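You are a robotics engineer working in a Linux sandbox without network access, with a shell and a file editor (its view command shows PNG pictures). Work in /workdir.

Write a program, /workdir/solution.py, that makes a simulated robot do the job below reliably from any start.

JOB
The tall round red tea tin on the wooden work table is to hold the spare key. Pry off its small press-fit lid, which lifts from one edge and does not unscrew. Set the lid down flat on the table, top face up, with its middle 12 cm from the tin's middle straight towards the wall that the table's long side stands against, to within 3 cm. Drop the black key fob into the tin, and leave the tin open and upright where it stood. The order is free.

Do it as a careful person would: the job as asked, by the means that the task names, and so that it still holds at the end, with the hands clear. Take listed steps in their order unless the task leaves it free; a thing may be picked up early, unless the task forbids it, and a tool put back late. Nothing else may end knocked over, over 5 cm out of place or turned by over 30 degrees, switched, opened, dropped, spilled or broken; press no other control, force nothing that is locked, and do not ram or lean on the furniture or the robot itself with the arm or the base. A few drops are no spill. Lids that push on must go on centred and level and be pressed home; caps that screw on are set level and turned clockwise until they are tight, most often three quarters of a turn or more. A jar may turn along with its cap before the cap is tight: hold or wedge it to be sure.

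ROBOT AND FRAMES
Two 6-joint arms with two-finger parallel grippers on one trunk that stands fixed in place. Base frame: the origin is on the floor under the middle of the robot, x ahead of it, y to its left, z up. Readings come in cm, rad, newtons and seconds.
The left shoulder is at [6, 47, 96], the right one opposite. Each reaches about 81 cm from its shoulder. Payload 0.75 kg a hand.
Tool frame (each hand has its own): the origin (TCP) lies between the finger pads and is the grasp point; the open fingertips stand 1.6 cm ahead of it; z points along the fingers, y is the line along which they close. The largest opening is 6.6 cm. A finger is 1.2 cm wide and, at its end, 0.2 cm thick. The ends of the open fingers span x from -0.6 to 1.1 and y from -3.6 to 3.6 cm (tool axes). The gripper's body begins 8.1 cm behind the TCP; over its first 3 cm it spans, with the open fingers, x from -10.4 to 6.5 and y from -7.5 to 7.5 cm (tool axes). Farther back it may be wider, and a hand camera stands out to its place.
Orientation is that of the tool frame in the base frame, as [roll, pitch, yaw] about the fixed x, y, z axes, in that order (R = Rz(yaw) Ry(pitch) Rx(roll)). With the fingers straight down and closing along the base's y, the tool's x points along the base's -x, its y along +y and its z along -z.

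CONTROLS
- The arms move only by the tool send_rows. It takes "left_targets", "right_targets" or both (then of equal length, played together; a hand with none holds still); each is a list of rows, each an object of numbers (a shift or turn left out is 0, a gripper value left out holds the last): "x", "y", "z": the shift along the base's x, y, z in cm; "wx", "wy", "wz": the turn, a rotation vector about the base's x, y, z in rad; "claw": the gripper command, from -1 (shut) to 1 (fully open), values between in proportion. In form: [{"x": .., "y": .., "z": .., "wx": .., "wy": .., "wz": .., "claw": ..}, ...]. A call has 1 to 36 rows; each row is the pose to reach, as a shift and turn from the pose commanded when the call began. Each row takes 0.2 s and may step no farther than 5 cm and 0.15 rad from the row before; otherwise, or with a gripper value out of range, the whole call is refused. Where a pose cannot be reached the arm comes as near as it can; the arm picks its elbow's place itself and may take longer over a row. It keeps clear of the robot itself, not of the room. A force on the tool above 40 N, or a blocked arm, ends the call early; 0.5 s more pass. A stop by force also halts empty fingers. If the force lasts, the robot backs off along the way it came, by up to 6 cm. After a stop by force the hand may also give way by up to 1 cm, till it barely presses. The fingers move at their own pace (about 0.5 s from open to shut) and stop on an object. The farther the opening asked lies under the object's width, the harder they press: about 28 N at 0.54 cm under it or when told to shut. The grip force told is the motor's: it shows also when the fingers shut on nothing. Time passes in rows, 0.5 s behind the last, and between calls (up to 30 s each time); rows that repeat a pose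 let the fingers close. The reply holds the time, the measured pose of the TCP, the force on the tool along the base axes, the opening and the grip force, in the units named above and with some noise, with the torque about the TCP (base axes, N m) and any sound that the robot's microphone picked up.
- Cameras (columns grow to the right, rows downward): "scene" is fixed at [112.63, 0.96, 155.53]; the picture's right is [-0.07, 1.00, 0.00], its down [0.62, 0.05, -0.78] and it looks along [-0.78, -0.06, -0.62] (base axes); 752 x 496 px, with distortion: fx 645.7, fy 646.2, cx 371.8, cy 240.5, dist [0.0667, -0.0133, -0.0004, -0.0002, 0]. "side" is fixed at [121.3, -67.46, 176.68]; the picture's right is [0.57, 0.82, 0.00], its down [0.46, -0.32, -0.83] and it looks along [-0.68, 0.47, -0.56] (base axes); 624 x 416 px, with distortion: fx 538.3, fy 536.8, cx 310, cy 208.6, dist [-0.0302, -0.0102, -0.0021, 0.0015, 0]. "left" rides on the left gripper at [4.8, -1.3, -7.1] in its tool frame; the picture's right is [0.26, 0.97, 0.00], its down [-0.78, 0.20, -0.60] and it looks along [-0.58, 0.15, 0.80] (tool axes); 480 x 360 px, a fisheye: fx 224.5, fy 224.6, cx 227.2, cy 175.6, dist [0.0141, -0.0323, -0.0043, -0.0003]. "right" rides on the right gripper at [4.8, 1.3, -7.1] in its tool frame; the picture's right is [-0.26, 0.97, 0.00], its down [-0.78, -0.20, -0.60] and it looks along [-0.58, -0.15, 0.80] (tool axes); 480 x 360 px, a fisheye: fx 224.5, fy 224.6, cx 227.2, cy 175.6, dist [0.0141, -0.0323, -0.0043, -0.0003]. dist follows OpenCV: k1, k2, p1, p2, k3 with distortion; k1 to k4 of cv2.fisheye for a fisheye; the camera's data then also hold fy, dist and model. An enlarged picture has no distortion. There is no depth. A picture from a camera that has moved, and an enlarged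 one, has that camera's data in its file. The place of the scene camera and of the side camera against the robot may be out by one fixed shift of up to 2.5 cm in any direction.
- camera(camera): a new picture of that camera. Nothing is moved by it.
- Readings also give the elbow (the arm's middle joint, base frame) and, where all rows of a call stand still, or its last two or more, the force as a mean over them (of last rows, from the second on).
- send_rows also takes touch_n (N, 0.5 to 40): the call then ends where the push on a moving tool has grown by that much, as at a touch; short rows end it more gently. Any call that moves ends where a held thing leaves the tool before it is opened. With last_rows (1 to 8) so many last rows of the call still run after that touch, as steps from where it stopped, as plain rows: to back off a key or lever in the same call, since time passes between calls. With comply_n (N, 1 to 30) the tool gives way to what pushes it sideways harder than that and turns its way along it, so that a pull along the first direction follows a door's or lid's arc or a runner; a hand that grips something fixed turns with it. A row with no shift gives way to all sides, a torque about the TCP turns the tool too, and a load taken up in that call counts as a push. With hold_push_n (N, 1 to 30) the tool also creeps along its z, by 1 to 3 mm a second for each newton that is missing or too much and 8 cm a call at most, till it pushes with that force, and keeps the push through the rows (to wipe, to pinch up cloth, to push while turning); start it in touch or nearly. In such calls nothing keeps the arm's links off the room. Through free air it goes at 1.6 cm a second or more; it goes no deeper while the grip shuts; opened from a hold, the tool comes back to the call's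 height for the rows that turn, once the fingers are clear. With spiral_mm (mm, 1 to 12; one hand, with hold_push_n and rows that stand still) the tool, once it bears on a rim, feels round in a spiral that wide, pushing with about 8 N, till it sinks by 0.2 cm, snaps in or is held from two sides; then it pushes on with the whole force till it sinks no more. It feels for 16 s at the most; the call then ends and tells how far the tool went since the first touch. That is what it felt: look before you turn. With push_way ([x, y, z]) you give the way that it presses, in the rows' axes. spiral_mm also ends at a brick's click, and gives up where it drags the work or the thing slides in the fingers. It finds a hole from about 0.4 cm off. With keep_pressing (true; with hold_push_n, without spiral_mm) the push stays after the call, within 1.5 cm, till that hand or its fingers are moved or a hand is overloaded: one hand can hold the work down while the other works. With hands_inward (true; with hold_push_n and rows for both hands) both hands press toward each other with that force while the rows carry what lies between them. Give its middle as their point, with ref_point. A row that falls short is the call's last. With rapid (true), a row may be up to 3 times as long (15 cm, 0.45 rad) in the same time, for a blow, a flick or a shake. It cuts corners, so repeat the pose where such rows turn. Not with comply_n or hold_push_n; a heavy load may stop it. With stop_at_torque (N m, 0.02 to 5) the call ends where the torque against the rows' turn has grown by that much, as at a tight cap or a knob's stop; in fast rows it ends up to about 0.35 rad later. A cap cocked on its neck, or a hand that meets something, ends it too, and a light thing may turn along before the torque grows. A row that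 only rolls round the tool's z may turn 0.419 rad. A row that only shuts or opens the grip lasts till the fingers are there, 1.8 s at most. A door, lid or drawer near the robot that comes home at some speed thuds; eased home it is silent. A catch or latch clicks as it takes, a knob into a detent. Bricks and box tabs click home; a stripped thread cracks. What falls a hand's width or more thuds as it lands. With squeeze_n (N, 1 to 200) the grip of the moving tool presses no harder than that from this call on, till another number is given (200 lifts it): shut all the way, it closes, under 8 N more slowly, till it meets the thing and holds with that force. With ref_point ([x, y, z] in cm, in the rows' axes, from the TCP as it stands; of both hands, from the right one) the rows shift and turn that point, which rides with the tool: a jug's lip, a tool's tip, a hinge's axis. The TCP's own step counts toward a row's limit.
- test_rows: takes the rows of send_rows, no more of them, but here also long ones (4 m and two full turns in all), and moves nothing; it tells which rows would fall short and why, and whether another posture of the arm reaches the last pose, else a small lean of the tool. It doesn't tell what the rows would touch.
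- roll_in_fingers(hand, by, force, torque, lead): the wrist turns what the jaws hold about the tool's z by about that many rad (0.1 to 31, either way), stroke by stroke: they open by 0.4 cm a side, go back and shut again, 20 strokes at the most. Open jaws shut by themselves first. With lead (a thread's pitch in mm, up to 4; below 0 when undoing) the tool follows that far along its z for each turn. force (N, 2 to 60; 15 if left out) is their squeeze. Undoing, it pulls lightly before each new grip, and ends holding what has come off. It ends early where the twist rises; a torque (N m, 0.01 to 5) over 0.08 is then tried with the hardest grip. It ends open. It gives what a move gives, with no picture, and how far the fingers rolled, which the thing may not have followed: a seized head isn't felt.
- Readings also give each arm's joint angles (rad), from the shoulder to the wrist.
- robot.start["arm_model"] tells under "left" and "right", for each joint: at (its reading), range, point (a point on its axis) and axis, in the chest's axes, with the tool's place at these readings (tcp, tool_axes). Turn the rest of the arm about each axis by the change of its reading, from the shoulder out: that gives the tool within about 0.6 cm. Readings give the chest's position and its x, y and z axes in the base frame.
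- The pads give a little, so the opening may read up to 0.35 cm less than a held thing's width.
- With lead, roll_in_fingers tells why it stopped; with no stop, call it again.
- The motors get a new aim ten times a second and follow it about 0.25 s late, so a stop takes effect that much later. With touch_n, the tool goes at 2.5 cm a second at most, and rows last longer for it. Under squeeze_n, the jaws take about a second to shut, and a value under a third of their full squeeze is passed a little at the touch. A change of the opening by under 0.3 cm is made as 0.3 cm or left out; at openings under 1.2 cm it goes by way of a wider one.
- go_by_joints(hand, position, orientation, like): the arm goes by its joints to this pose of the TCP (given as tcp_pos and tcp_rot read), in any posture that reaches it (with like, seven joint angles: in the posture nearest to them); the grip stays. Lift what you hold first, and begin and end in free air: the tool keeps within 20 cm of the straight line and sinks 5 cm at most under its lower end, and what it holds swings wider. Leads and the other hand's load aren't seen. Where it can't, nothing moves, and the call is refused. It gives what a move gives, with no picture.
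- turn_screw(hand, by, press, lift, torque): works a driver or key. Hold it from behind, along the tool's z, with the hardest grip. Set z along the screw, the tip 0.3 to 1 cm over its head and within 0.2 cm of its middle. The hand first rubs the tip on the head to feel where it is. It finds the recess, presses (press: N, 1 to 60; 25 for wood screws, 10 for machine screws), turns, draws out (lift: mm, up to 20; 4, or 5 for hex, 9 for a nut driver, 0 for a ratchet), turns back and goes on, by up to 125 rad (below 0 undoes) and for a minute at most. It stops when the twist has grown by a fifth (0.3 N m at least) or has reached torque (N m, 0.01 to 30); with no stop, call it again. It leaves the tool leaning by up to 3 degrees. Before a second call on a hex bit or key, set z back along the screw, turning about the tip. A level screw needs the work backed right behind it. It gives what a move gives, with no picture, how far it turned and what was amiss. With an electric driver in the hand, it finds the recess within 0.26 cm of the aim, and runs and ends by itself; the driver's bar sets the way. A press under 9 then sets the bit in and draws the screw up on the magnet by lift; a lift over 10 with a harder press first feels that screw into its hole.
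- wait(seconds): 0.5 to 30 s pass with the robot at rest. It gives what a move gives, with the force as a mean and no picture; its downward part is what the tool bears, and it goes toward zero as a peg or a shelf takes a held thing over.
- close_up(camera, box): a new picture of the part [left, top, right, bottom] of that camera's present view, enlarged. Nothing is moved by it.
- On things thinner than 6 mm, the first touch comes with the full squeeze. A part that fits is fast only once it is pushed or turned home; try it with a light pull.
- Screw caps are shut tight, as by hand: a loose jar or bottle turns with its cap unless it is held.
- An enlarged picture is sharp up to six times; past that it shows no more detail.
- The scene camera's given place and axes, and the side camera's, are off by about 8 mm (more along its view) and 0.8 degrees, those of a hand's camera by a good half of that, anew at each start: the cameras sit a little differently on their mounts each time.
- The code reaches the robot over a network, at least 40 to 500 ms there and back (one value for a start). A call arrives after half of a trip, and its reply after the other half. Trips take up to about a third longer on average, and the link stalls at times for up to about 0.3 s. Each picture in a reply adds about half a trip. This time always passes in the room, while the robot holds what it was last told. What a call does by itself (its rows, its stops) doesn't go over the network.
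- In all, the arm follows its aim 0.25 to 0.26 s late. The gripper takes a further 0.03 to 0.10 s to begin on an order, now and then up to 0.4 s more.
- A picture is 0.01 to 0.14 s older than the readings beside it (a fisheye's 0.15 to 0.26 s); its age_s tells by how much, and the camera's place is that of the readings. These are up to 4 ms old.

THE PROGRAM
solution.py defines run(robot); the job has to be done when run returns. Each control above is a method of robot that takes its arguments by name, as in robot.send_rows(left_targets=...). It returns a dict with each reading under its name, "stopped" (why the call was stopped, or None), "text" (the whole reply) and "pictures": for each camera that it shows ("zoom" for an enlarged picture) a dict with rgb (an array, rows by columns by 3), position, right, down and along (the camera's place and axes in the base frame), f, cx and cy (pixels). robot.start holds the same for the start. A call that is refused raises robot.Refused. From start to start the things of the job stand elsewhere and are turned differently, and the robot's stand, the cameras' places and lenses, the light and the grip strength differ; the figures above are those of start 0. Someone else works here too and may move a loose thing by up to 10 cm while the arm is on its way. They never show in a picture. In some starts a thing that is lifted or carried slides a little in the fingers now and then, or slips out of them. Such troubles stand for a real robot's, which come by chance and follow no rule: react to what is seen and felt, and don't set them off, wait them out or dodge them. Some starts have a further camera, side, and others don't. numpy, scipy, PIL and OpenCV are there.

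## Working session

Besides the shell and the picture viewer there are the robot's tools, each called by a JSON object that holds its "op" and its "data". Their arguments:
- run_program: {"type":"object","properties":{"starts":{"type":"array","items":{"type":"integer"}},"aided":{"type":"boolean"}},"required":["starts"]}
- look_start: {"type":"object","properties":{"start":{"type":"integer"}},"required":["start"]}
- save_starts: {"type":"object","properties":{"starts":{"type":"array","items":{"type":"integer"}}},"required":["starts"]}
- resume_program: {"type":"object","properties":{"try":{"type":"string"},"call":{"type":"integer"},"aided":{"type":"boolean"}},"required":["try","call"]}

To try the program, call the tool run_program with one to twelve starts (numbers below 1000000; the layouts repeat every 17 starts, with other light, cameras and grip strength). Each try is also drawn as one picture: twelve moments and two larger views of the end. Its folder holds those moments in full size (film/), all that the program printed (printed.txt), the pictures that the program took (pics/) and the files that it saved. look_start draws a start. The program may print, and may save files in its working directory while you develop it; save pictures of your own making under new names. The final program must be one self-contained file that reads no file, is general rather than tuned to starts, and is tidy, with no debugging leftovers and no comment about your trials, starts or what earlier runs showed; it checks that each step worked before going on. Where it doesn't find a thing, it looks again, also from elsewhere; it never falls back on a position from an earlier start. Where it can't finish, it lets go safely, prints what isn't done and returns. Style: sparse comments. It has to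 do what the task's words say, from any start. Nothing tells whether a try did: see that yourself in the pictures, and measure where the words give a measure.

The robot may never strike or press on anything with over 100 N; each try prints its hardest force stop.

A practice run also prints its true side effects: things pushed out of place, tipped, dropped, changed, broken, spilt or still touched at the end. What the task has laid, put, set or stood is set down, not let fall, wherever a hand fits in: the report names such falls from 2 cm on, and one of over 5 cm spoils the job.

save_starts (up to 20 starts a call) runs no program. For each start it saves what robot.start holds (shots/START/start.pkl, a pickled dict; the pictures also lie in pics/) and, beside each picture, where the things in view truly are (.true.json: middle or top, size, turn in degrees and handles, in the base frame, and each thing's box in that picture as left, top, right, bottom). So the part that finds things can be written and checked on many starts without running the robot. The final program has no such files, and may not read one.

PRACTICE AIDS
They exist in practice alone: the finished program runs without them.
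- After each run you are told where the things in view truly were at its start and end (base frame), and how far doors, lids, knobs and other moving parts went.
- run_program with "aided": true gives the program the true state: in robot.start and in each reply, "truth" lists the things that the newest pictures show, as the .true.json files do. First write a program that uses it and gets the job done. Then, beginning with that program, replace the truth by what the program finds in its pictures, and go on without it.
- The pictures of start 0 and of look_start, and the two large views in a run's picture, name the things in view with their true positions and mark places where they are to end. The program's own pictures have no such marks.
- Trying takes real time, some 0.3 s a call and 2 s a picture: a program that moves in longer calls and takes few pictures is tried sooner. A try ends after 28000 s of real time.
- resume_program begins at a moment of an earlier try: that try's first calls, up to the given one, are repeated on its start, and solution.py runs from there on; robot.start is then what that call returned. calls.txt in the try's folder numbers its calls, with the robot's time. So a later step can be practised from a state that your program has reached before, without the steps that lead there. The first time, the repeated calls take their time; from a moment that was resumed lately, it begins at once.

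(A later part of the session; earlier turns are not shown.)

```bash
cd /workdir; awk '/ drop_fob$/{p=1} p' runs/017_start36/log.txt | cut -c1-260 | head -120
```

```text
  54   54.7 drop_fob
  54   54.7 plan_fob
  54   54.7 plan_fob -> ('left', array([3.14, 0.4 , 0.  ]), ()) 0.3s
  54   54.7 take
  55   65.4   rows l 36 [  1.04 -49.72 -22.07]  -> [30.34 -2.77 94.14] [3.13 0.43 3.  ] F [ 0. -5.  5.] o 6.61  
  56   66.6   rows l 3 [ 0.78  0.76 -6.15]  -> [31.13 -1.96 88.03] [-3.13  0.42  3.  ] F [ 1. -4.  6.] o 6.61  
  57   66.6   pic close_up {'camera': 'left', 'box': [115, 0, 335, 201]} T[42.0, 12.2, 87.3] y-178 t0 L[41.6, 24.3, 79.1] y167 t0 F[34.8, -3.0, 78.7] y172 t0
  57   66.6   fit fob [36.13 -2.64 77.69] moved [ 0.38  0.31 -0.86] up [0.05 0.01 1.  ] s 1.00 m 1.00 d 0.11
  57   66.6   fit wood True 64 [0.08 0.14 0.16]
  58   68.9   rows l 6 [ 3.24 -0.64 -5.23]  -> [34.25 -2.16 82.28] [-3.12  0.35  3.  ] F [-7. 18.  2.] o 6.61  
  59   68.9   pic close_up {'camera': 'left', 'box': [140, 28, 313, 201]} T[42.0, 12.2, 87.3] y-178 t0 L[41.6, 24.3, 79.1] y167 t0 F[34.8, -3.0, 78.7] y172 t0
  59   68.9   fit fob [36.43 -2.75 78.18] moved [ 0.3  -0.11  0.5 ] up [0.05 0.01 1.  ] s 1.00 m 1.00 d 0.04
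  60   70.4   rows l 2 [ 1.4  -0.38 -1.89]  -> [35.59 -2.42 80.33] [-3.12  0.35  3.01] F [-9. 18.  4.] o 6.61  
  61   71.2   rows l 1 [0.02 0.03 0.06]  -> [35.68 -2.56 80.32] [-3.12  0.35  3.01] F [-10.  20.   2.] o 6.61  
  62   71.2   pic close_up {'camera': 'left', 'box': [121, 24, 337, 239]} T[42.0, 12.2, 87.3] y-178 t0 L[41.6, 24.3, 79.1] y167 t0 F[34.8, -3.0, 78.7] y172 t0
  62   71.2   fit fob [36.37 -2.72 78.53] moved [-0.06  0.03  0.34] up [0.05 0.02 1.  ] s 1.00 m 1.00 d 0.03
  63   72.5   rows l 1 [-0.21 -0.18  1.75]  -> [35.57 -2.33 80.06] [-3.13  0.35  3.01] F [ 10. -23.  -6.] o 6.61  
  64   73.3   rows l 1 [-0.15 -0.25  0.62]  -> [35.5  -2.55 80.71] [-3.12  0.36  3.01] F [  8. -17.  -7.] o 6.61  
  65   73.3   pic close_up {'camera': 'left', 'box': [123, 26, 336, 239]} T[42.0, 12.2, 87.3] y-178 t0 L[41.6, 24.3, 79.1] y167 t0 F[34.8, -3.0, 78.7] y172 t0
  65   73.3   fit fob [36.34 -2.74 78.58] moved [-0.03 -0.02  0.06] up [0.05 0.02 1.  ] s 1.00 m 1.00 d 0.03
  66   74.6   rows l 1 [-0.13  0.54 -2.34]  -> [35.48 -2.54 80.55] [-3.11  0.36  3.02] F [ 5. -7.  3.] o 6.61  T[42.0, 12.2, 87.3] y-178 t0 L[41.6, 24.3, 79.1] y167 t0 F[34.8, -3.0, 78.7] y172 t0
  67   75.5   rows l 1 [ 0.01  0.01 -0.35]  -> [35.48 -2.53 80.39] [-3.11  0.36  3.02] F [ 2. -1.  5.] o 6.61  T[42.0, 12.2, 87.3] y-178 t0 L[41.6, 24.3, 79.1] y167 t0 F[34.8, -3.0, 78.7] y172 t0
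  68   76.3   rows l 1 [ 0.    0.01 -0.35]  -> [35.47 -2.53 80.15] [-3.11  0.36  3.02] F [ 2. -2.  6.] o 6.61  T[42.0, 12.2, 87.3] y-178 t0 L[41.6, 24.3, 79.1] y167 t0 F[34.8, -3.0, 78.7] y172 t0
  69   77.1   rows l 1 [ 0.    0.01 -0.35]  -> [35.49 -2.52 79.83] [-3.11  0.36  3.02] F [-0.  0.  8.] o 6.61  T[42.0, 12.2, 87.3] y-178 t0 L[41.6, 24.3, 79.1] y167 t0 F[34.8, -3.0, 78.7] y172 t0
  70   78.0   rows l 1 [ 0.    0.01 -0.35]  -> [35.49 -2.53 79.83] [-3.11  0.36  3.02] F [-1. -1. 12.] o 6.61  T[42.0, 12.2, 87.3] y-178 t0 L[41.6, 24.3, 79.1] y167 t0 F[34.8, -3.0, 78.7] y172 t0
  71   78.8   rows l 1 [-0.01  0.01 -0.35]  -> [35.49 -2.53 79.81] [-3.11  0.37  3.01] F [ 1. -4. 16.] o 6.61  T[42.0, 12.2, 87.3] y-178 t0 L[41.6, 24.3, 79.1] y167 t0 F[34.8, -3.0, 78.7] y172 t0
  72   79.6   rows l 1 [ 0.31 -0.57  2.8 ]  -> [35.47 -2.52 79.83] [-3.11  0.37  3.01] F [ 2. -6. -3.] o 6.61  T[42.0, 12.2, 87.3] y-178 t0 L[41.6, 24.3, 79.1] y167 t0 F[34.8, -3.0, 78.7] y172 t0
  73   80.4   rows l 1 [ 0.   -0.    0.22]  -> [35.45 -2.53 79.84] [-3.11  0.36  3.02] F [ 1. -3. -7.] o 6.61  
  74   81.8   rows l 3 [0 0 0] -1 -> [35.43 -2.57 79.85] [-3.11  0.36  3.02] F [ 0.  2. -0.] o 3.3  
  75   83.2   rows l 4 [ 0.11 -0.37  4.49]  -> [35.57 -2.78 83.58] [-3.1   0.37  3.02] F [-1.  1. -8.] o 3.3  T[42.0, 12.2, 87.3] y-178 t0 L[41.6, 24.3, 79.1] y167 t0 F[35.0, -3.4, 82.5] y174 t0
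  76   83.2   pic close_up {'camera': 'left', 'box': [92, 12, 363, 283]} T[42.0, 12.2, 87.3] y-178 t0 L[41.6, 24.3, 79.1] y167 t0 F[35.0, -3.4, 82.5] y174 t0
  76   83.2   fit fob [36.58 -3.07 82.34] moved [ 0.1  -0.12  0.02] up [0.04 0.03 1.  ] s 0.86 m 0.98 d 0.03
  77   91.5   rows l 36 [ 6.65 15.83 31.  ]  -> [ 42.58  12.05 117.7 ] [ 3.1  -1.14 -1.27] F [ 3. -2.  7.] o 3.3  T[42.0, 12.2, 87.3] y-178 t0 L[41.6, 24.3, 79.1] y167 t0 F[42.5, 10.3, 117.3] y-46 t86
  78   93.1   rows l 5 [ -1.17   1.62 -11.59]  -> [ 41.35  13.69 106.33] [-3.13 -1.17 -1.32] F [ 2. -1.  6.] o 3.3  T[42.0, 12.2, 87.3] y-178 t0 L[41.6, 24.3, 79.1] y167 t0 F[40.9, 11.9, 105.9] y-44 t88
  79   93.1   pic close_up {'camera': 'left', 'box': [76, 57, 339, 319]} T[42.0, 12.2, 87.3] y-178 t0 L[41.6, 24.3, 79.1] y167 t0 F[40.9, 11.9, 105.9] y-44 t88
  79   93.1   fit fob [ 41.88  12.69 105.21] moved [ 0.11  0.14 -0.04] up [-0.25  0.97 -0.01] s 0.83 m 0.92 d 0.03
  79   93.1   fit tin [43.15 12.98 97.24] moved [1.18 0.59 0.64] up [-0.03  0.02  1.  ] s 0.53 m 1.00 d 0.28
  80   94.8   rows l 3 [1.57 0.21 0.6 ]  -> [ 42.69  13.97 106.24] [-3.13 -1.17 -1.32] F [-14.   5.  -4.] o 3.3  T[42.0, 12.2, 87.3] y-178 t0 L[41.6, 24.3, 79.1] y167 t0 F[42.2, 12.1, 105.8] y-48 t88
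  81   94.8   pic close_up {'camera': 'left', 'box': [72, 54, 343, 324]} T[42.0, 12.2, 87.3] y-178 t0 L[41.6, 24.3, 79.1] y167 t0 F[42.2, 12.1, 105.8] y-48 t88
  81   94.8   fit fob [ 43.22  12.96 105.18] moved [-0.   -0.02  0.06] up [-0.25  0.97 -0.01] s 0.82 m 0.92 d 0.04
  81   94.8   fit tin [43.23 12.84 97.51] moved [ 0.08 -0.13  0.28] up [-0.04  0.04  1.  ] s 0.62 m 0.98 d 0.21
  82   96.6   rows l 4 [-0.06  0.2  -2.17]  -> [ 42.78  14.14 104.64] [-3.14 -1.16 -1.31] F [ 2. -1.  6.] o 3.3  T[42.0, 12.2, 87.3] y-178 t0 L[41.6, 24.3, 79.1] y167 t0 F[42.3, 12.3, 104.2] y-47 t87
  83   96.6   pic close_up {'camera': 'left', 'box': [68, 35, 355, 322]} T[42.0, 12.2, 87.3] y-178 t0 L[41.6, 24.3, 79.1] y167 t0 F[42.3, 12.3, 104.2] y-47 t87
  83   96.6   fit fob [ 43.31  13.12 103.57] moved [ 0.01 -0.01 -0.  ] up [-0.25  0.97 -0.  ] s 0.82 m 0.91 d 0.04
  83   96.6   fit tin [43.13 12.89 97.59] moved [-0.1   0.05  0.07] up [-0.05  0.04  1.  ] s 0.62 m 0.99 d 0.21
  84   98.5   rows l 4 [-0.28 -0.3  -1.51]  -> [ 42.68  13.95 103.12] [-3.14 -1.16 -1.31] F [ 2. -0.  6.] o 3.3  T[42.0, 12.2, 87.3] y-178 t0 L[41.6, 24.3, 79.1] y167 t0 F[42.1, 12.1, 102.7] y-43 t88
  85   98.5   pic close_up {'camera': 'left', 'box': [63, 24, 363, 324]} T[42.0, 12.2, 87.3] y-178 t0 L[41.6, 24.3, 79.1] y167 t0 F[42.1, 12.1, 102.7] y-43 t88
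  85   98.5   fit fob [ 43.21  12.94 102.04] moved [ 0.    0.01 -0.02] up [-0.26  0.97  0.01] s 0.81 m 0.84 d 0.04
  85   98.5   fit tin [43.23 12.98 97.59] moved [ 0.1   0.09 -0.  ] up [-0.05  0.04  1.  ] s 0.59 m 0.99 d 0.23
  86   99.8   rows l 1 [-0.03  0.02 -0.35]  -> [ 42.57  14.   102.8 ] [-3.14 -1.16 -1.31] F [3. 1. 5.] o 3.3  T[42.0, 12.2, 87.3] y-178 t0 L[41.6, 24.3, 79.1] y167 t0 F[42.0, 12.1, 102.4] y-42 t88
  87  100.6   rows l 1 [-0.03  0.02 -0.35]  -> [ 42.64  13.95 102.44] [-3.14 -1.16 -1.31] F [2. 1. 5.] o 3.3  T[42.0, 12.2, 87.3] y-178 t0 L[41.6, 24.3, 79.1] y167 t0 F[42.0, 12.1, 102.0] y-42 t88
  88  101.4   rows l 1 [-0.03  0.02 -0.35]  -> [ 42.58  13.94 102.08] [-3.14 -1.16 -1.31] F [2. 0. 5.] o 3.3  T[42.0, 12.2, 87.3] y-178 t0 L[41.6, 24.3, 79.1] y167 t0 F[42.0, 12.1, 101.7] y-42 t88
  89  102.2   rows l 1 [-0.03  0.02 -0.35]  -> [ 42.55  13.97 101.76] [-3.14 -1.16 -1.31] F [ 3. -0.  6.] o 3.3  T[42.0, 12.2, 87.3] y-178 t0 L[41.6, 24.3, 79.1] y167 t0 F[41.9, 12.1, 101.4] y-43 t88
  90  103.0   rows l 1 [-0.03  0.02 -0.35]  -> [ 42.52  13.96 101.62] [ 3.14 -1.17 -1.31] F [ 3. -0.  7.] o 3.3  T[42.0, 12.2, 87.3] y-178 t0 L[41.6, 24.3, 79.1] y167 t0 F[41.9, 12.1, 101.3] y-37 t88
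  91  103.9   rows l 1 [-0.03  0.02 -0.35]  -> [ 42.54  13.94 101.6 ] [ 3.13 -1.18 -1.3 ] F [ 3. -1.  9.] o 3.3  T[42.0, 12.2, 87.3] y-178 t0 L[41.6, 24.3, 79.1] y167 t0 F[41.9, 12.1, 101.3] y-26 t89
  92  104.7   rows l 1 [ 0.17 -0.08  2.4 ]  -> [ 42.54  13.98 101.62] [ 3.14 -1.17 -1.3 ] F [ 1.  2. -8.] o 3.3  T[42.0, 12.2, 87.3] y-178 t0 L[41.6, 24.3, 79.1] y167 t0 F[41.9, 12.1, 101.3] y-37 t88
  93  105.9   rows l 3 [-0.02 -0.16  3.05]  -> [ 42.75  13.84 104.34] [-3.14 -1.17 -1.32] F [-0. -1. -9.] o 3.3  T[42.0, 12.2, 87.3] y-178 t0 L[41.6, 24.3, 79.1] y167 t0 F[42.2, 12.0, 103.9] y-42 t88
  94  105.9   pic close_up {'camera': 'left', 'box': [63, 34, 357, 328]} T[42.0, 12.2, 87.3] y-178 t0 L[41.6, 24.3, 79.1] y167 t0 F[42.2, 12.0, 104.0] y-43 t88
  94  105.9   fit fob [ 43.28  12.82 103.31] moved [-0.01 -0.    0.05] up [-0.25  0.97 -0.01] s 0.81 m 0.90 d 0.04
  94  105.9   fit tin [43.22 12.91 97.75] moved [-0.01 -0.07  0.17] up [-0.05  0.04  1.  ] s 0.61 m 1.00 d 0.22
  95  107.7   rows l 3 [ 0.1   0.4  -3.46]  -> [ 42.52  14.02 102.97] [-3.14 -1.17 -1.31] F [ 2. -1.  6.] o 3.3  T[42.0, 12.2, 87.3] y-178 t0 L[41.6, 24.3, 79.1] y167 t0 F[42.0, 12.1, 102.6] y-44 t88
  96  107.7   pic close_up {'camera': 'left', 'box': [62, 21, 362, 321]} T[42.0, 12.2, 87.3] y-178 t0 L[41.6, 24.3, 79.1] y167 t0 F[42.0, 12.2, 102.6] y-44 t88
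  96  107.7   fit fob [ 43.07  13.   101.9 ] moved [ 0.02 -0.01 -0.03] up [-0.26  0.97  0.01] s 0.81 m 0.85 d 0.04
  96  107.7   fit tin [43.22 13.   97.64] moved [-0.01  0.09 -0.12] up [-0.05  0.05  1.  ] s 0.56 m 0.99 d 0.24
  97  109.1   rows l 1 [-0.03  0.02 -0.35]  -> [ 42.58  14.04 102.68] [-3.13 -1.17 -1.32] F [ 2. -1.  6.] o 3.3  T[42.0, 12.2, 87.3] y-178 t0 L[41.6, 24.3, 79.1] y167 t0 F[42.0, 12.2, 102.3] y-45 t88
  98  109.9   rows l 1 [-0.03  0.02 -0.35]  -> [ 42.56  14.14 102.31] [-3.14 -1.17 -1.31] F [ 1. -0.  5.] o 3.3  T[42.0, 12.2, 87.3] y-178 t0 L[41.6, 24.3, 79.1] y167 t0 F[42.0, 12.2, 101.9] y-43 t88
  99  110.7   rows l 1 [-0.03  0.02 -0.35]  -> [ 42.52  14.16 101.99] [-3.13 -1.17 -1.32] F [2. 0. 6.] o 3.3  T[42.0, 12.2, 87.3] y-178 t0 L[41.6, 24.3, 79.1] y167 t0 F[41.9, 12.3, 101.6] y-45 t88
 100  111.5   rows l 1 [-0.03  0.02 -0.35]  -> [ 42.46  14.15 101.66] [-3.14 -1.17 -1.31] F [2. 0. 6.] o 3.3  T[42.0, 12.2, 87.3] y-178 t0 L[41.6, 24.3, 79.1] y167 t0 F[41.9, 12.3, 101.3] y-43 t88
 101  112.3   rows l 1 [-0.03  0.02 -0.35]  -> [ 42.52  14.14 101.58] [-3.14 -1.17 -1.31] F [2. 0. 8.] o 3.3  T[42.0, 12.2, 87.3] y-178 t0 L[41.6, 24.3, 79.1] y167 t0 F[41.9, 12.3, 101.2] y-37 t88
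 102  113.2   rows l 1 [-0.03  0.02 -0.35]  -> [ 42.55  14.14 101.57] [-3.14 -1.18 -1.3 ] F [ 2. -0. 11.] o 3.3  T[42.0, 12.2, 87.3] y-178 t0 L[41.6, 24.3, 79.1] y167 t0 F[41.9, 12.3, 101.2] y-28 t89
 103  114.0   rows l 1 [ 0.09 -0.04  2.4 ]  -> [ 42.49  14.24 101.61] [-3.13 -1.18 -1.31] F [ 3. -0. -7.] o 3.3  T[42.0, 12.2, 87.3] y-178 t0 L[41.6, 24.3, 79.1] y167 t0 F[41.9, 12.3, 101.2] y-37 t88
 104  115.3   rows l 3 [-0.1  -0.29  3.04]  -> [ 42.72  14.12 104.29] [-3.12 -1.17 -1.33] F [-1.  0. -9.] o 3.3  T[42.0, 12.2, 87.3] y-178 t0 L[41.6, 24.3, 79.1] y167 t0 F[42.2, 12.3, 103.9] y-53 t88
 105  115.3   pic close_up {'camera': 'left', 'box': [65, 32, 358, 325]} T[42.0, 12.2, 87.3] y-178 t0 L[41.6, 24.3, 79.1] y167 t0 F[42.1, 12.2, 104.0] y-50 t88
 105  115.3   fit fob [ 43.22  13.08 103.33] moved [-0.06 -0.02  0.1 ] up [-0.25  0.97 -0.01] s 0.82 m 0.90 d 0.04
 105  115.3   fit tin [43.11 12.86 97.8 ] moved [-0.1  -0.14  0.16] up [-0.05  0.04  1.  ] s 0.62 m 0.99 d 0.21
 106  117.2   rows l 3 [-0.05 -0.1  -3.38]  -> [ 42.54  13.9  102.98] [-3.14 -1.16 -1.31] F [ 2. -0.  4.] o 3.3  T[42.0, 12.2, 87.3] y-178 t0 L[41.6, 24.3, 79.1] y167 t0 F[42.0, 12.0, 102.6] y-46 t88
 107  117.2   pic close_up {'camera': 'left', 'box': [63, 21, 363, 321]} T[42.0, 12.2, 87.3] y-178 t0 L[41.6, 24.3, 79.1] y167 t0 F[42.0, 12.0, 102.6] y-47 t88
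 107  117.2   fit fob [ 43.07  12.87 101.88] moved [ 0.04  0.01 -0.13] up [-0.26  0.97  0.01] s 0.82 m 0.84 d 0.04
 107  117.2   fit tin [43.22 12.96 97.55] moved [ 0.11  0.1  -0.25] up [-0.05  0.04  1.  ] s 0.58 m 1.00 d 0.23
 108  118.6   rows l 1 [-0.03  0.02 -0.35]  -> [ 42.54  13.89 102.68] [ 3.14 -1.16 -1.31] F [3. 1. 6.] o 3.3  T[42.0, 12.2, 87.3] y-178 t0 L[41.6, 24.3, 79.1] y167 t0 F[42.0, 12.0, 102.3] y-46 t88
 109  119.5   rows l 1 [-0.03  0.02 -0.35]  -> [ 42.42  13.91 102.32] [-3.14 -1.16 -1.31] F [ 2. -0.  6.] o 3.3  T[42.0, 12.2, 87.3] y-178 t0 L[41.6, 24.3, 79.1] y167 t0 F[41.8, 12.0, 102.0] y-47 t88
 110  120.3   rows l 1 [-0.03  0.02 -0.35]  -> [ 42.4   13.94 101.99] [-3.14 -1.16 -1.31] F [ 2. -1.  5.] o 3.3  T[42.0, 12.2, 87.3] y-178 t0 L[41.6, 24.3, 79.1] y167 t0 F[41.8, 12.0, 101.6] y-46 t88
 111  121.1   rows l 1 [-0.03  0.02 -0.35]  -> [ 42.36  13.91 101.66] [-3.14 -1.16 -1.31] F [3. 0. 6.] o 3.3  T[42.0, 12.2, 87.3] y-178 t0 L[41.6, 24.3, 79.1] y167 t0 F[41.8, 12.0, 101.3] y-45 t88
 112  121.9   rows l 1 [-0.03  0.02 -0.35]  -> [ 42.39  13.89 101.64] [ 3.14 -1.17 -1.3 ] F [2. 0. 9.] o 3.3  T[42.0, 12.2, 87.3] y-178 t0 L[41.6, 24.3, 79.1] y167 t0 F[41.8, 12.0, 101.3] y-37 t88
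 113  122.7   rows l 1 [-0.03  0.02 -0.35]  -> [ 42.38  13.9  101.63] [ 3.14 -1.18 -1.3 ] F [2. 0. 9.] o 3.3  T[42.0, 12.2, 87.3] y-178 t0 L[41.6, 24.3, 79.1] y167 t0 F[41.8, 12.0, 101.3] y-30 t89
 114  123.6   rows l 1 [ 0.07 -0.03  2.49]  -> [ 42.32  13.99 101.64] [-3.13 -1.17 -1.32] F [ 0. -0. -8.] o 3.3  T[42.0, 12.2, 87.3] y-178 t0 L[41.6, 24.3, 79.1] y167 t0 F[41.7, 12.1, 101.3] y-45 t88
 115  124.9   rows l 3 [ 0.02 -0.15  3.09]  -> [ 42.56  13.91 104.3 ] [-3.13 -1.17 -1.32] F [-0. -1. -9.] o 3.3  T[42.0, 12.2, 87.3] y-178 t0 L[41.6, 24.3, 79.1] y167 t0 F[42.0, 12.0, 103.9] y-47 t88
 116  124.9   pic close_up {'camera': 'left', 'box': [63, 33, 355, 326]} T[42.0, 12.2, 87.3] y-178 t0 L[41.6, 24.3, 79.1] y167 t0 F[42.0, 12.0, 104.0] y-47 t88
 116  124.9   fit fob [ 43.08  12.87 103.27] moved [-0.02 -0.    0.06] up [-0.25  0.97 -0.01] s 0.81 m 0.90 d 0.04
 116  124.9   fit tin [43.21 12.9  97.82] moved [-0.01 -0.06  0.27] up [-0.05  0.04  1.  ] s 0.59 m 1.00 d 0.24
 117  126.5   rows l 3 [ 0.22  0.32 -3.4 ]  -> [ 42.66  14.09 103.04] [-3.13 -1.16 -1.32] F [ 2. -2.  6.] o 3.3  T[42.0, 12.2, 87.3] y-178 t0 L[41.6, 24.3, 79.1] y167 t0 F[42.1, 12.2, 102.7] y-49 t88
 118  126.5   pic close_up {'camera': 'left', 'box': [63, 21, 363, 321]} T[42.0, 12.2, 87.3] y-178 t0 L[41.6, 24.3, 79.1] y167 t0 F[42.1, 12.2, 102.6] y-50 t87
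 118  126.5   fit fob [ 43.19  13.09 101.95] moved [ 0.02  0.04 -0.05] up [-0.26  0.97  0.02] s 0.81 m 0.84 d 0.04
 118  126.5   fit tin [43.22 12.98 97.58] moved [ 0.01  0.08 -0.24] up [-0.05  0.04  1.  ] s 0.58 m 1.00 d 0.22
 119  127.9   rows l 1 [-0.03  0.02 -0.35]  -> [ 42.65  14.17 102.71] [-3.13 -1.16 -1.32] F [ 2. -2.  5.] o 3.3  T[42.0, 12.2, 87.3] y-178 t0 L[41.6, 24.3, 79.1] y167 t0 F[42.1, 12.3, 102.3] y-50 t87
 120  128.7   rows l 1 [-0.03  0.02 -0.35]  -> [ 42.53  14.2  102.36] [-3.13 -1.16 -1.32] F [ 3. -1.  6.] o 3.3  T[42.0, 12.2, 87.3] y-178 t0 L[41.6, 24.3, 79.1] y167 t0 F[41.9, 12.3, 102.0] y-49 t87
 121  129.5   rows l 1 [-0.03  0.02 -0.35]  -> [ 42.5   14.19 102.03] [-3.13 -1.16 -1.32] F [ 2. -2.  4.] o 3.3  T[42.0, 12.2, 87.3] y-178 t0 L[41.6, 24.3, 79.1] y167 t0 F[41.9, 12.3, 101.6] y-48 t88
 122  130.4   rows l 1 [-0.03  0.02 -0.35]  -> [ 42.51  14.21 101.68] [-3.14 -1.16 -1.32] F [ 3. -1.  6.] o 3.3  T[42.0, 12.2, 87.3] y-178 t0 L[41.6, 24.3, 79.1] y167 t0 F[41.9, 12.3, 101.3] y-48 t88
 123  131.2   rows l 1 [-0.03  0.02 -0.35]  -> [ 42.48  14.17 101.6 ] [-3.14 -1.17 -1.32] F [ 4. -0.  8.] o 3.3  T[42.0, 12.2, 87.3] y-178 t0 L[41.6, 24.3, 79.1] y167 t0 F[41.9, 12.3, 101.2] y-43 t88
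 124  132.0   rows l 1 [-0.03  0.02 -0.35]  -> [ 42.48  14.16 101.59] [-3.14 -1.18 -1.31] F [ 2. -1. 10.] o 3.3  T[42.0, 12.2, 87.3] y-178 t0 L[41.6, 24.3, 79.1] y167 t0 F[41.9, 12.3, 101.2] y-35 t88
 125  132.8   rows l 1 [ 0.1  -0.05  2.49]  -> [ 42.43  14.22 101.62] [-3.12 -1.17 -1.33] F [-1. -2. -8.] o 3.3  T[42.0, 12.2, 87.3] y-178 t0 L[41.6, 24.3, 79.1] y167 t0 F[41.8, 12.3, 101.2] y-50 t88
 126  134.1   rows l 3 [-0.01 -0.26  3.03]  -> [ 42.63  14.01 104.44] [-3.13 -1.17 -1.32] F [-2.  0. -8.] o 3.3  T[42.0, 12.2, 87.3] y-178 t0 L[41.6, 24.3, 79.1] y167 t0 F[42.1, 12.1, 104.1] y-50 t88
 127  134.1   pic close_up {'camera': 'left', 'box': [64, 34, 355, 325]} T[42.0, 12.2, 87.3] y-178 t0 L[41.6, 24.3, 79.1] y167 t0 F[42.1, 12.1, 104.1] y-49 t88
 127  134.1   fit fob [ 43.12  12.95 103.46] moved [-0.05 -0.06  0.11] up [-0.25  0.97 -0.01] s 0.82 m 0.90 d 0.04
 127  134.1   fit tin [43.17 12.8  97.91] moved [-0.05 -0.18  0.33] up [-0.05  0.04  1.  ] s 0.61 m 0.99 d 0.22
 128  135.9   rows l 3 [ 0.09 -0.04 -3.45]  -> [ 42.62  13.96 102.98] [-3.13 -1.17 -1.32] F [3. 1. 5.] o 3.3  T[42.0, 12.2, 87.3] y-178 t0 L[41.6, 24.3, 79.1] y167 t0 F[42.0, 12.1, 102.6] y-46 t88
 129  135.9   pic close_up {'camera': 'left', 'box': [64, 20, 364, 320]} T[42.0, 12.2, 87.3] y-178 t0 L[41.6, 24.3, 79.1] y167 t0 F[42.0, 12.1, 102.6] y-46 t88
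 129  135.9   fit fob [ 43.16  12.96 101.92] moved [ 0.05  0.06 -0.08] up [-0.26  0.96  0.01] s 0.81 m 0.83 d 0.04
 129  135.9   fit tin [43.2  13.01 97.61] moved [ 0.02  0.21 -0.3 ] up [-0.05  0.04  1.  ] s 0.59 m 0.98 d 0.22
 130  137.3   rows l 1 [-0.03  0.02 -0.35]  -> [ 42.6   13.96 102.72] [-3.13 -1.17 -1.32] F [3. 0. 6.] o 3.3  T[42.0, 12.2, 87.3] y-178 t0 L[41.6, 24.3, 79.1] y167 t0 F[42.0, 12.1, 102.3] y-46 t88
 131  138.2   rows l 1 [-0.03  0.02 -0.35]  -> [ 42.57  13.96 102.38] [-3.13 -1.17 -1.32] F [3. 1. 5.] o 3.3  T[42.0, 12.2, 87.3] y-178 t0 L[41.6, 24.3, 79.1] y167 t0 F[42.0, 12.1, 102.0] y-44 t88
 132  139.0   rows l 1 [-0.03  0.02 -0.35]  -> [ 42.54  13.96 102.  ] [-3.13 -1.17 -1.32] F [ 2. -1.  5.] o 3.3  T[42.0, 12.2, 87.3] y-178 t0 L[41.6, 24.3, 79.1] y167 t0 F[41.9, 12.1, 101.6] y-47 t88
 133  139.8   rows l 1 [-0.03  0.02 -0.35]  -> [ 42.52  13.97 101.64] [-3.13 -1.17 -1.32] F [ 3. -0.  6.] o 3.3  T[42.0, 12.2, 87.3] y-178 t0 L[41.6, 24.3, 79.1] y167 t0 F[41.9, 12.1, 101.3] y-45 t88
 134  140.6   rows l 1 [-0.03  0.02 -0.35]  -> [ 42.52  13.96 101.6 ] [-3.13 -1.18 -1.32] F [2. 0. 8.] o 3.3  T[42.0, 12.2, 87.3] y-178 t0 L[41.6, 24.3, 79.1] y167 t0 F[41.9, 12.1, 101.2] y-40 t88
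 135  141.4   rows l 1 [-0.03  0.02 -0.35]  -> [ 42.53  13.96 101.6 ] [-3.13 -1.18 -1.31] F [ 2. -1. 10.] o 3.3  T[42.0, 12.2, 87.3] y-178 t0 L[41.6, 24.3, 79.1] y167 t0 F[41.9, 12.1, 101.2] y-33 t89
 136  142.2   rows l 1 [ 0.06 -0.03  2.43]  -> [ 42.49  14.02 101.62] [-3.12 -1.17 -1.33] F [-1. -1. -8.] o 3.3  T[42.0, 12.2, 87.3] y-178 t0 L[41.6, 24.3, 79.1] y167 t0 F[41.9, 12.1, 101.3] y-48 t88
 137  143.4   rows l 3 [ 0.03 -0.17  3.09]  -> [ 42.67  13.84 104.25] [-3.12 -1.17 -1.33] F [-0. -1. -9.] o 3.3  T[42.0, 12.2, 87.3] y-178 t0 L[41.6, 24.3, 79.1] y167 t0 F[42.1, 12.0, 103.9] y-51 t88
 138  143.4   pic close_up {'camera': 'left', 'box': [62, 33, 357, 328]} T[42.0, 12.2, 87.3] y-178 t0 L[41.6, 24.3, 79.1] y167 t0 F[42.1, 12.0, 103.9] y-52 t88
 138  143.4   fit fob [ 43.19  12.83 103.2 ] moved [-0.02 -0.01  0.01] up [-0.25  0.97 -0.01] s 0.81 m 0.89 d 0.04
 138  143.4   fit tin [43.24 12.89 97.76] moved [ 0.04 -0.12  0.15] up [-0.05  0.04  1.  ] s 0.60 m 1.00 d 0.22
```

```bash
cd /workdir; ls runs/017_start36 | head -120; cat runs/017_start36/printed.txt | tail -20
```

```text
calls.txt
film
film.png
fit004_tin_99.jpg
fit005_tin_99.jpg
fit008_tin_99.jpg
fit010_fin_99.jpg
fit012_fin_99.jpg
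fit014_fob_85.jpg
fit017_tin_97.jpg
fit019_tin_99.jpg
fit021_tin_98.jpg
fit034_tin_94.jpg
fit050_tin_92.jpg
fit051_tin_92.jpg
fit053_lid_99.jpg
fit054_fob_88.jpg
fit057_fob_99.jpg
fit059_fob_99.jpg
fit062_fob_98.jpg
fit065_fob_98.jpg
fit076_fob_97.jpg
fit079_fob_90.jpg
fit079_tin_99.jpg
fit081_fob_91.jpg
fit081_tin_96.jpg
fit083_fob_90.jpg
fit083_tin_98.jpg
fit085_fob_83.jpg
fit085_tin_98.jpg
fit094_fob_88.jpg
fit094_tin_99.jpg
fit096_fob_84.jpg
fit096_tin_97.jpg
fit105_fob_89.jpg
fit105_tin_97.jpg
fit107_fob_83.jpg
fit107_tin_98.jpg
fit116_fob_89.jpg
fit116_tin_98.jpg
fit118_fob_82.jpg
fit118_tin_99.jpg
fit127_fob_88.jpg
fit127_tin_98.jpg
fit129_fob_81.jpg
fit129_tin_96.jpg
fit138_fob_88.jpg
fit138_tin_98.jpg
fit140_fob_83.jpg
fit140_tin_96.jpg
fit149_fob_90.jpg
fit149_tin_99.jpg
fit151_fob_83.jpg
fit151_tin_98.jpg
fit176_tin_93.jpg
fit177_tin_93.jpg
fit179_lid_99.jpg
fit180_fob_83.jpg
fit183_fob_99.jpg
fit185_fob_99.jpg
fit188_fob_98.jpg
fit191_fob_98.jpg
fit201_fob_97.jpg
fit204_fob_90.jpg
fit204_tin_98.jpg
fit206_fob_90.jpg
fit206_tin_98.jpg
fit208_fob_90.jpg
fit208_tin_99.jpg
fit210_fob_82.jpg
fit210_tin_99.jpg
fit219_fob_90.jpg
fit219_tin_99.jpg
fit221_fob_84.jpg
fit221_tin_98.jpg
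fit223_fob_90.jpg
fit223_tin_98.jpg
fit225_fob_81.jpg
fit225_tin_98.jpg
fit240_tin_93.jpg
fit241_tin_93.jpg
fit243_lid_99.jpg
fit244_fob_24.jpg
fit244_fob_64.jpg
fit245_tin_91.jpg
fit247_fob_13.jpg
fit247_fob_42.jpg
log.txt
pics
printed.txt
solution.py
Trying again: the fob does not go into the tin's mouth
Done.
```

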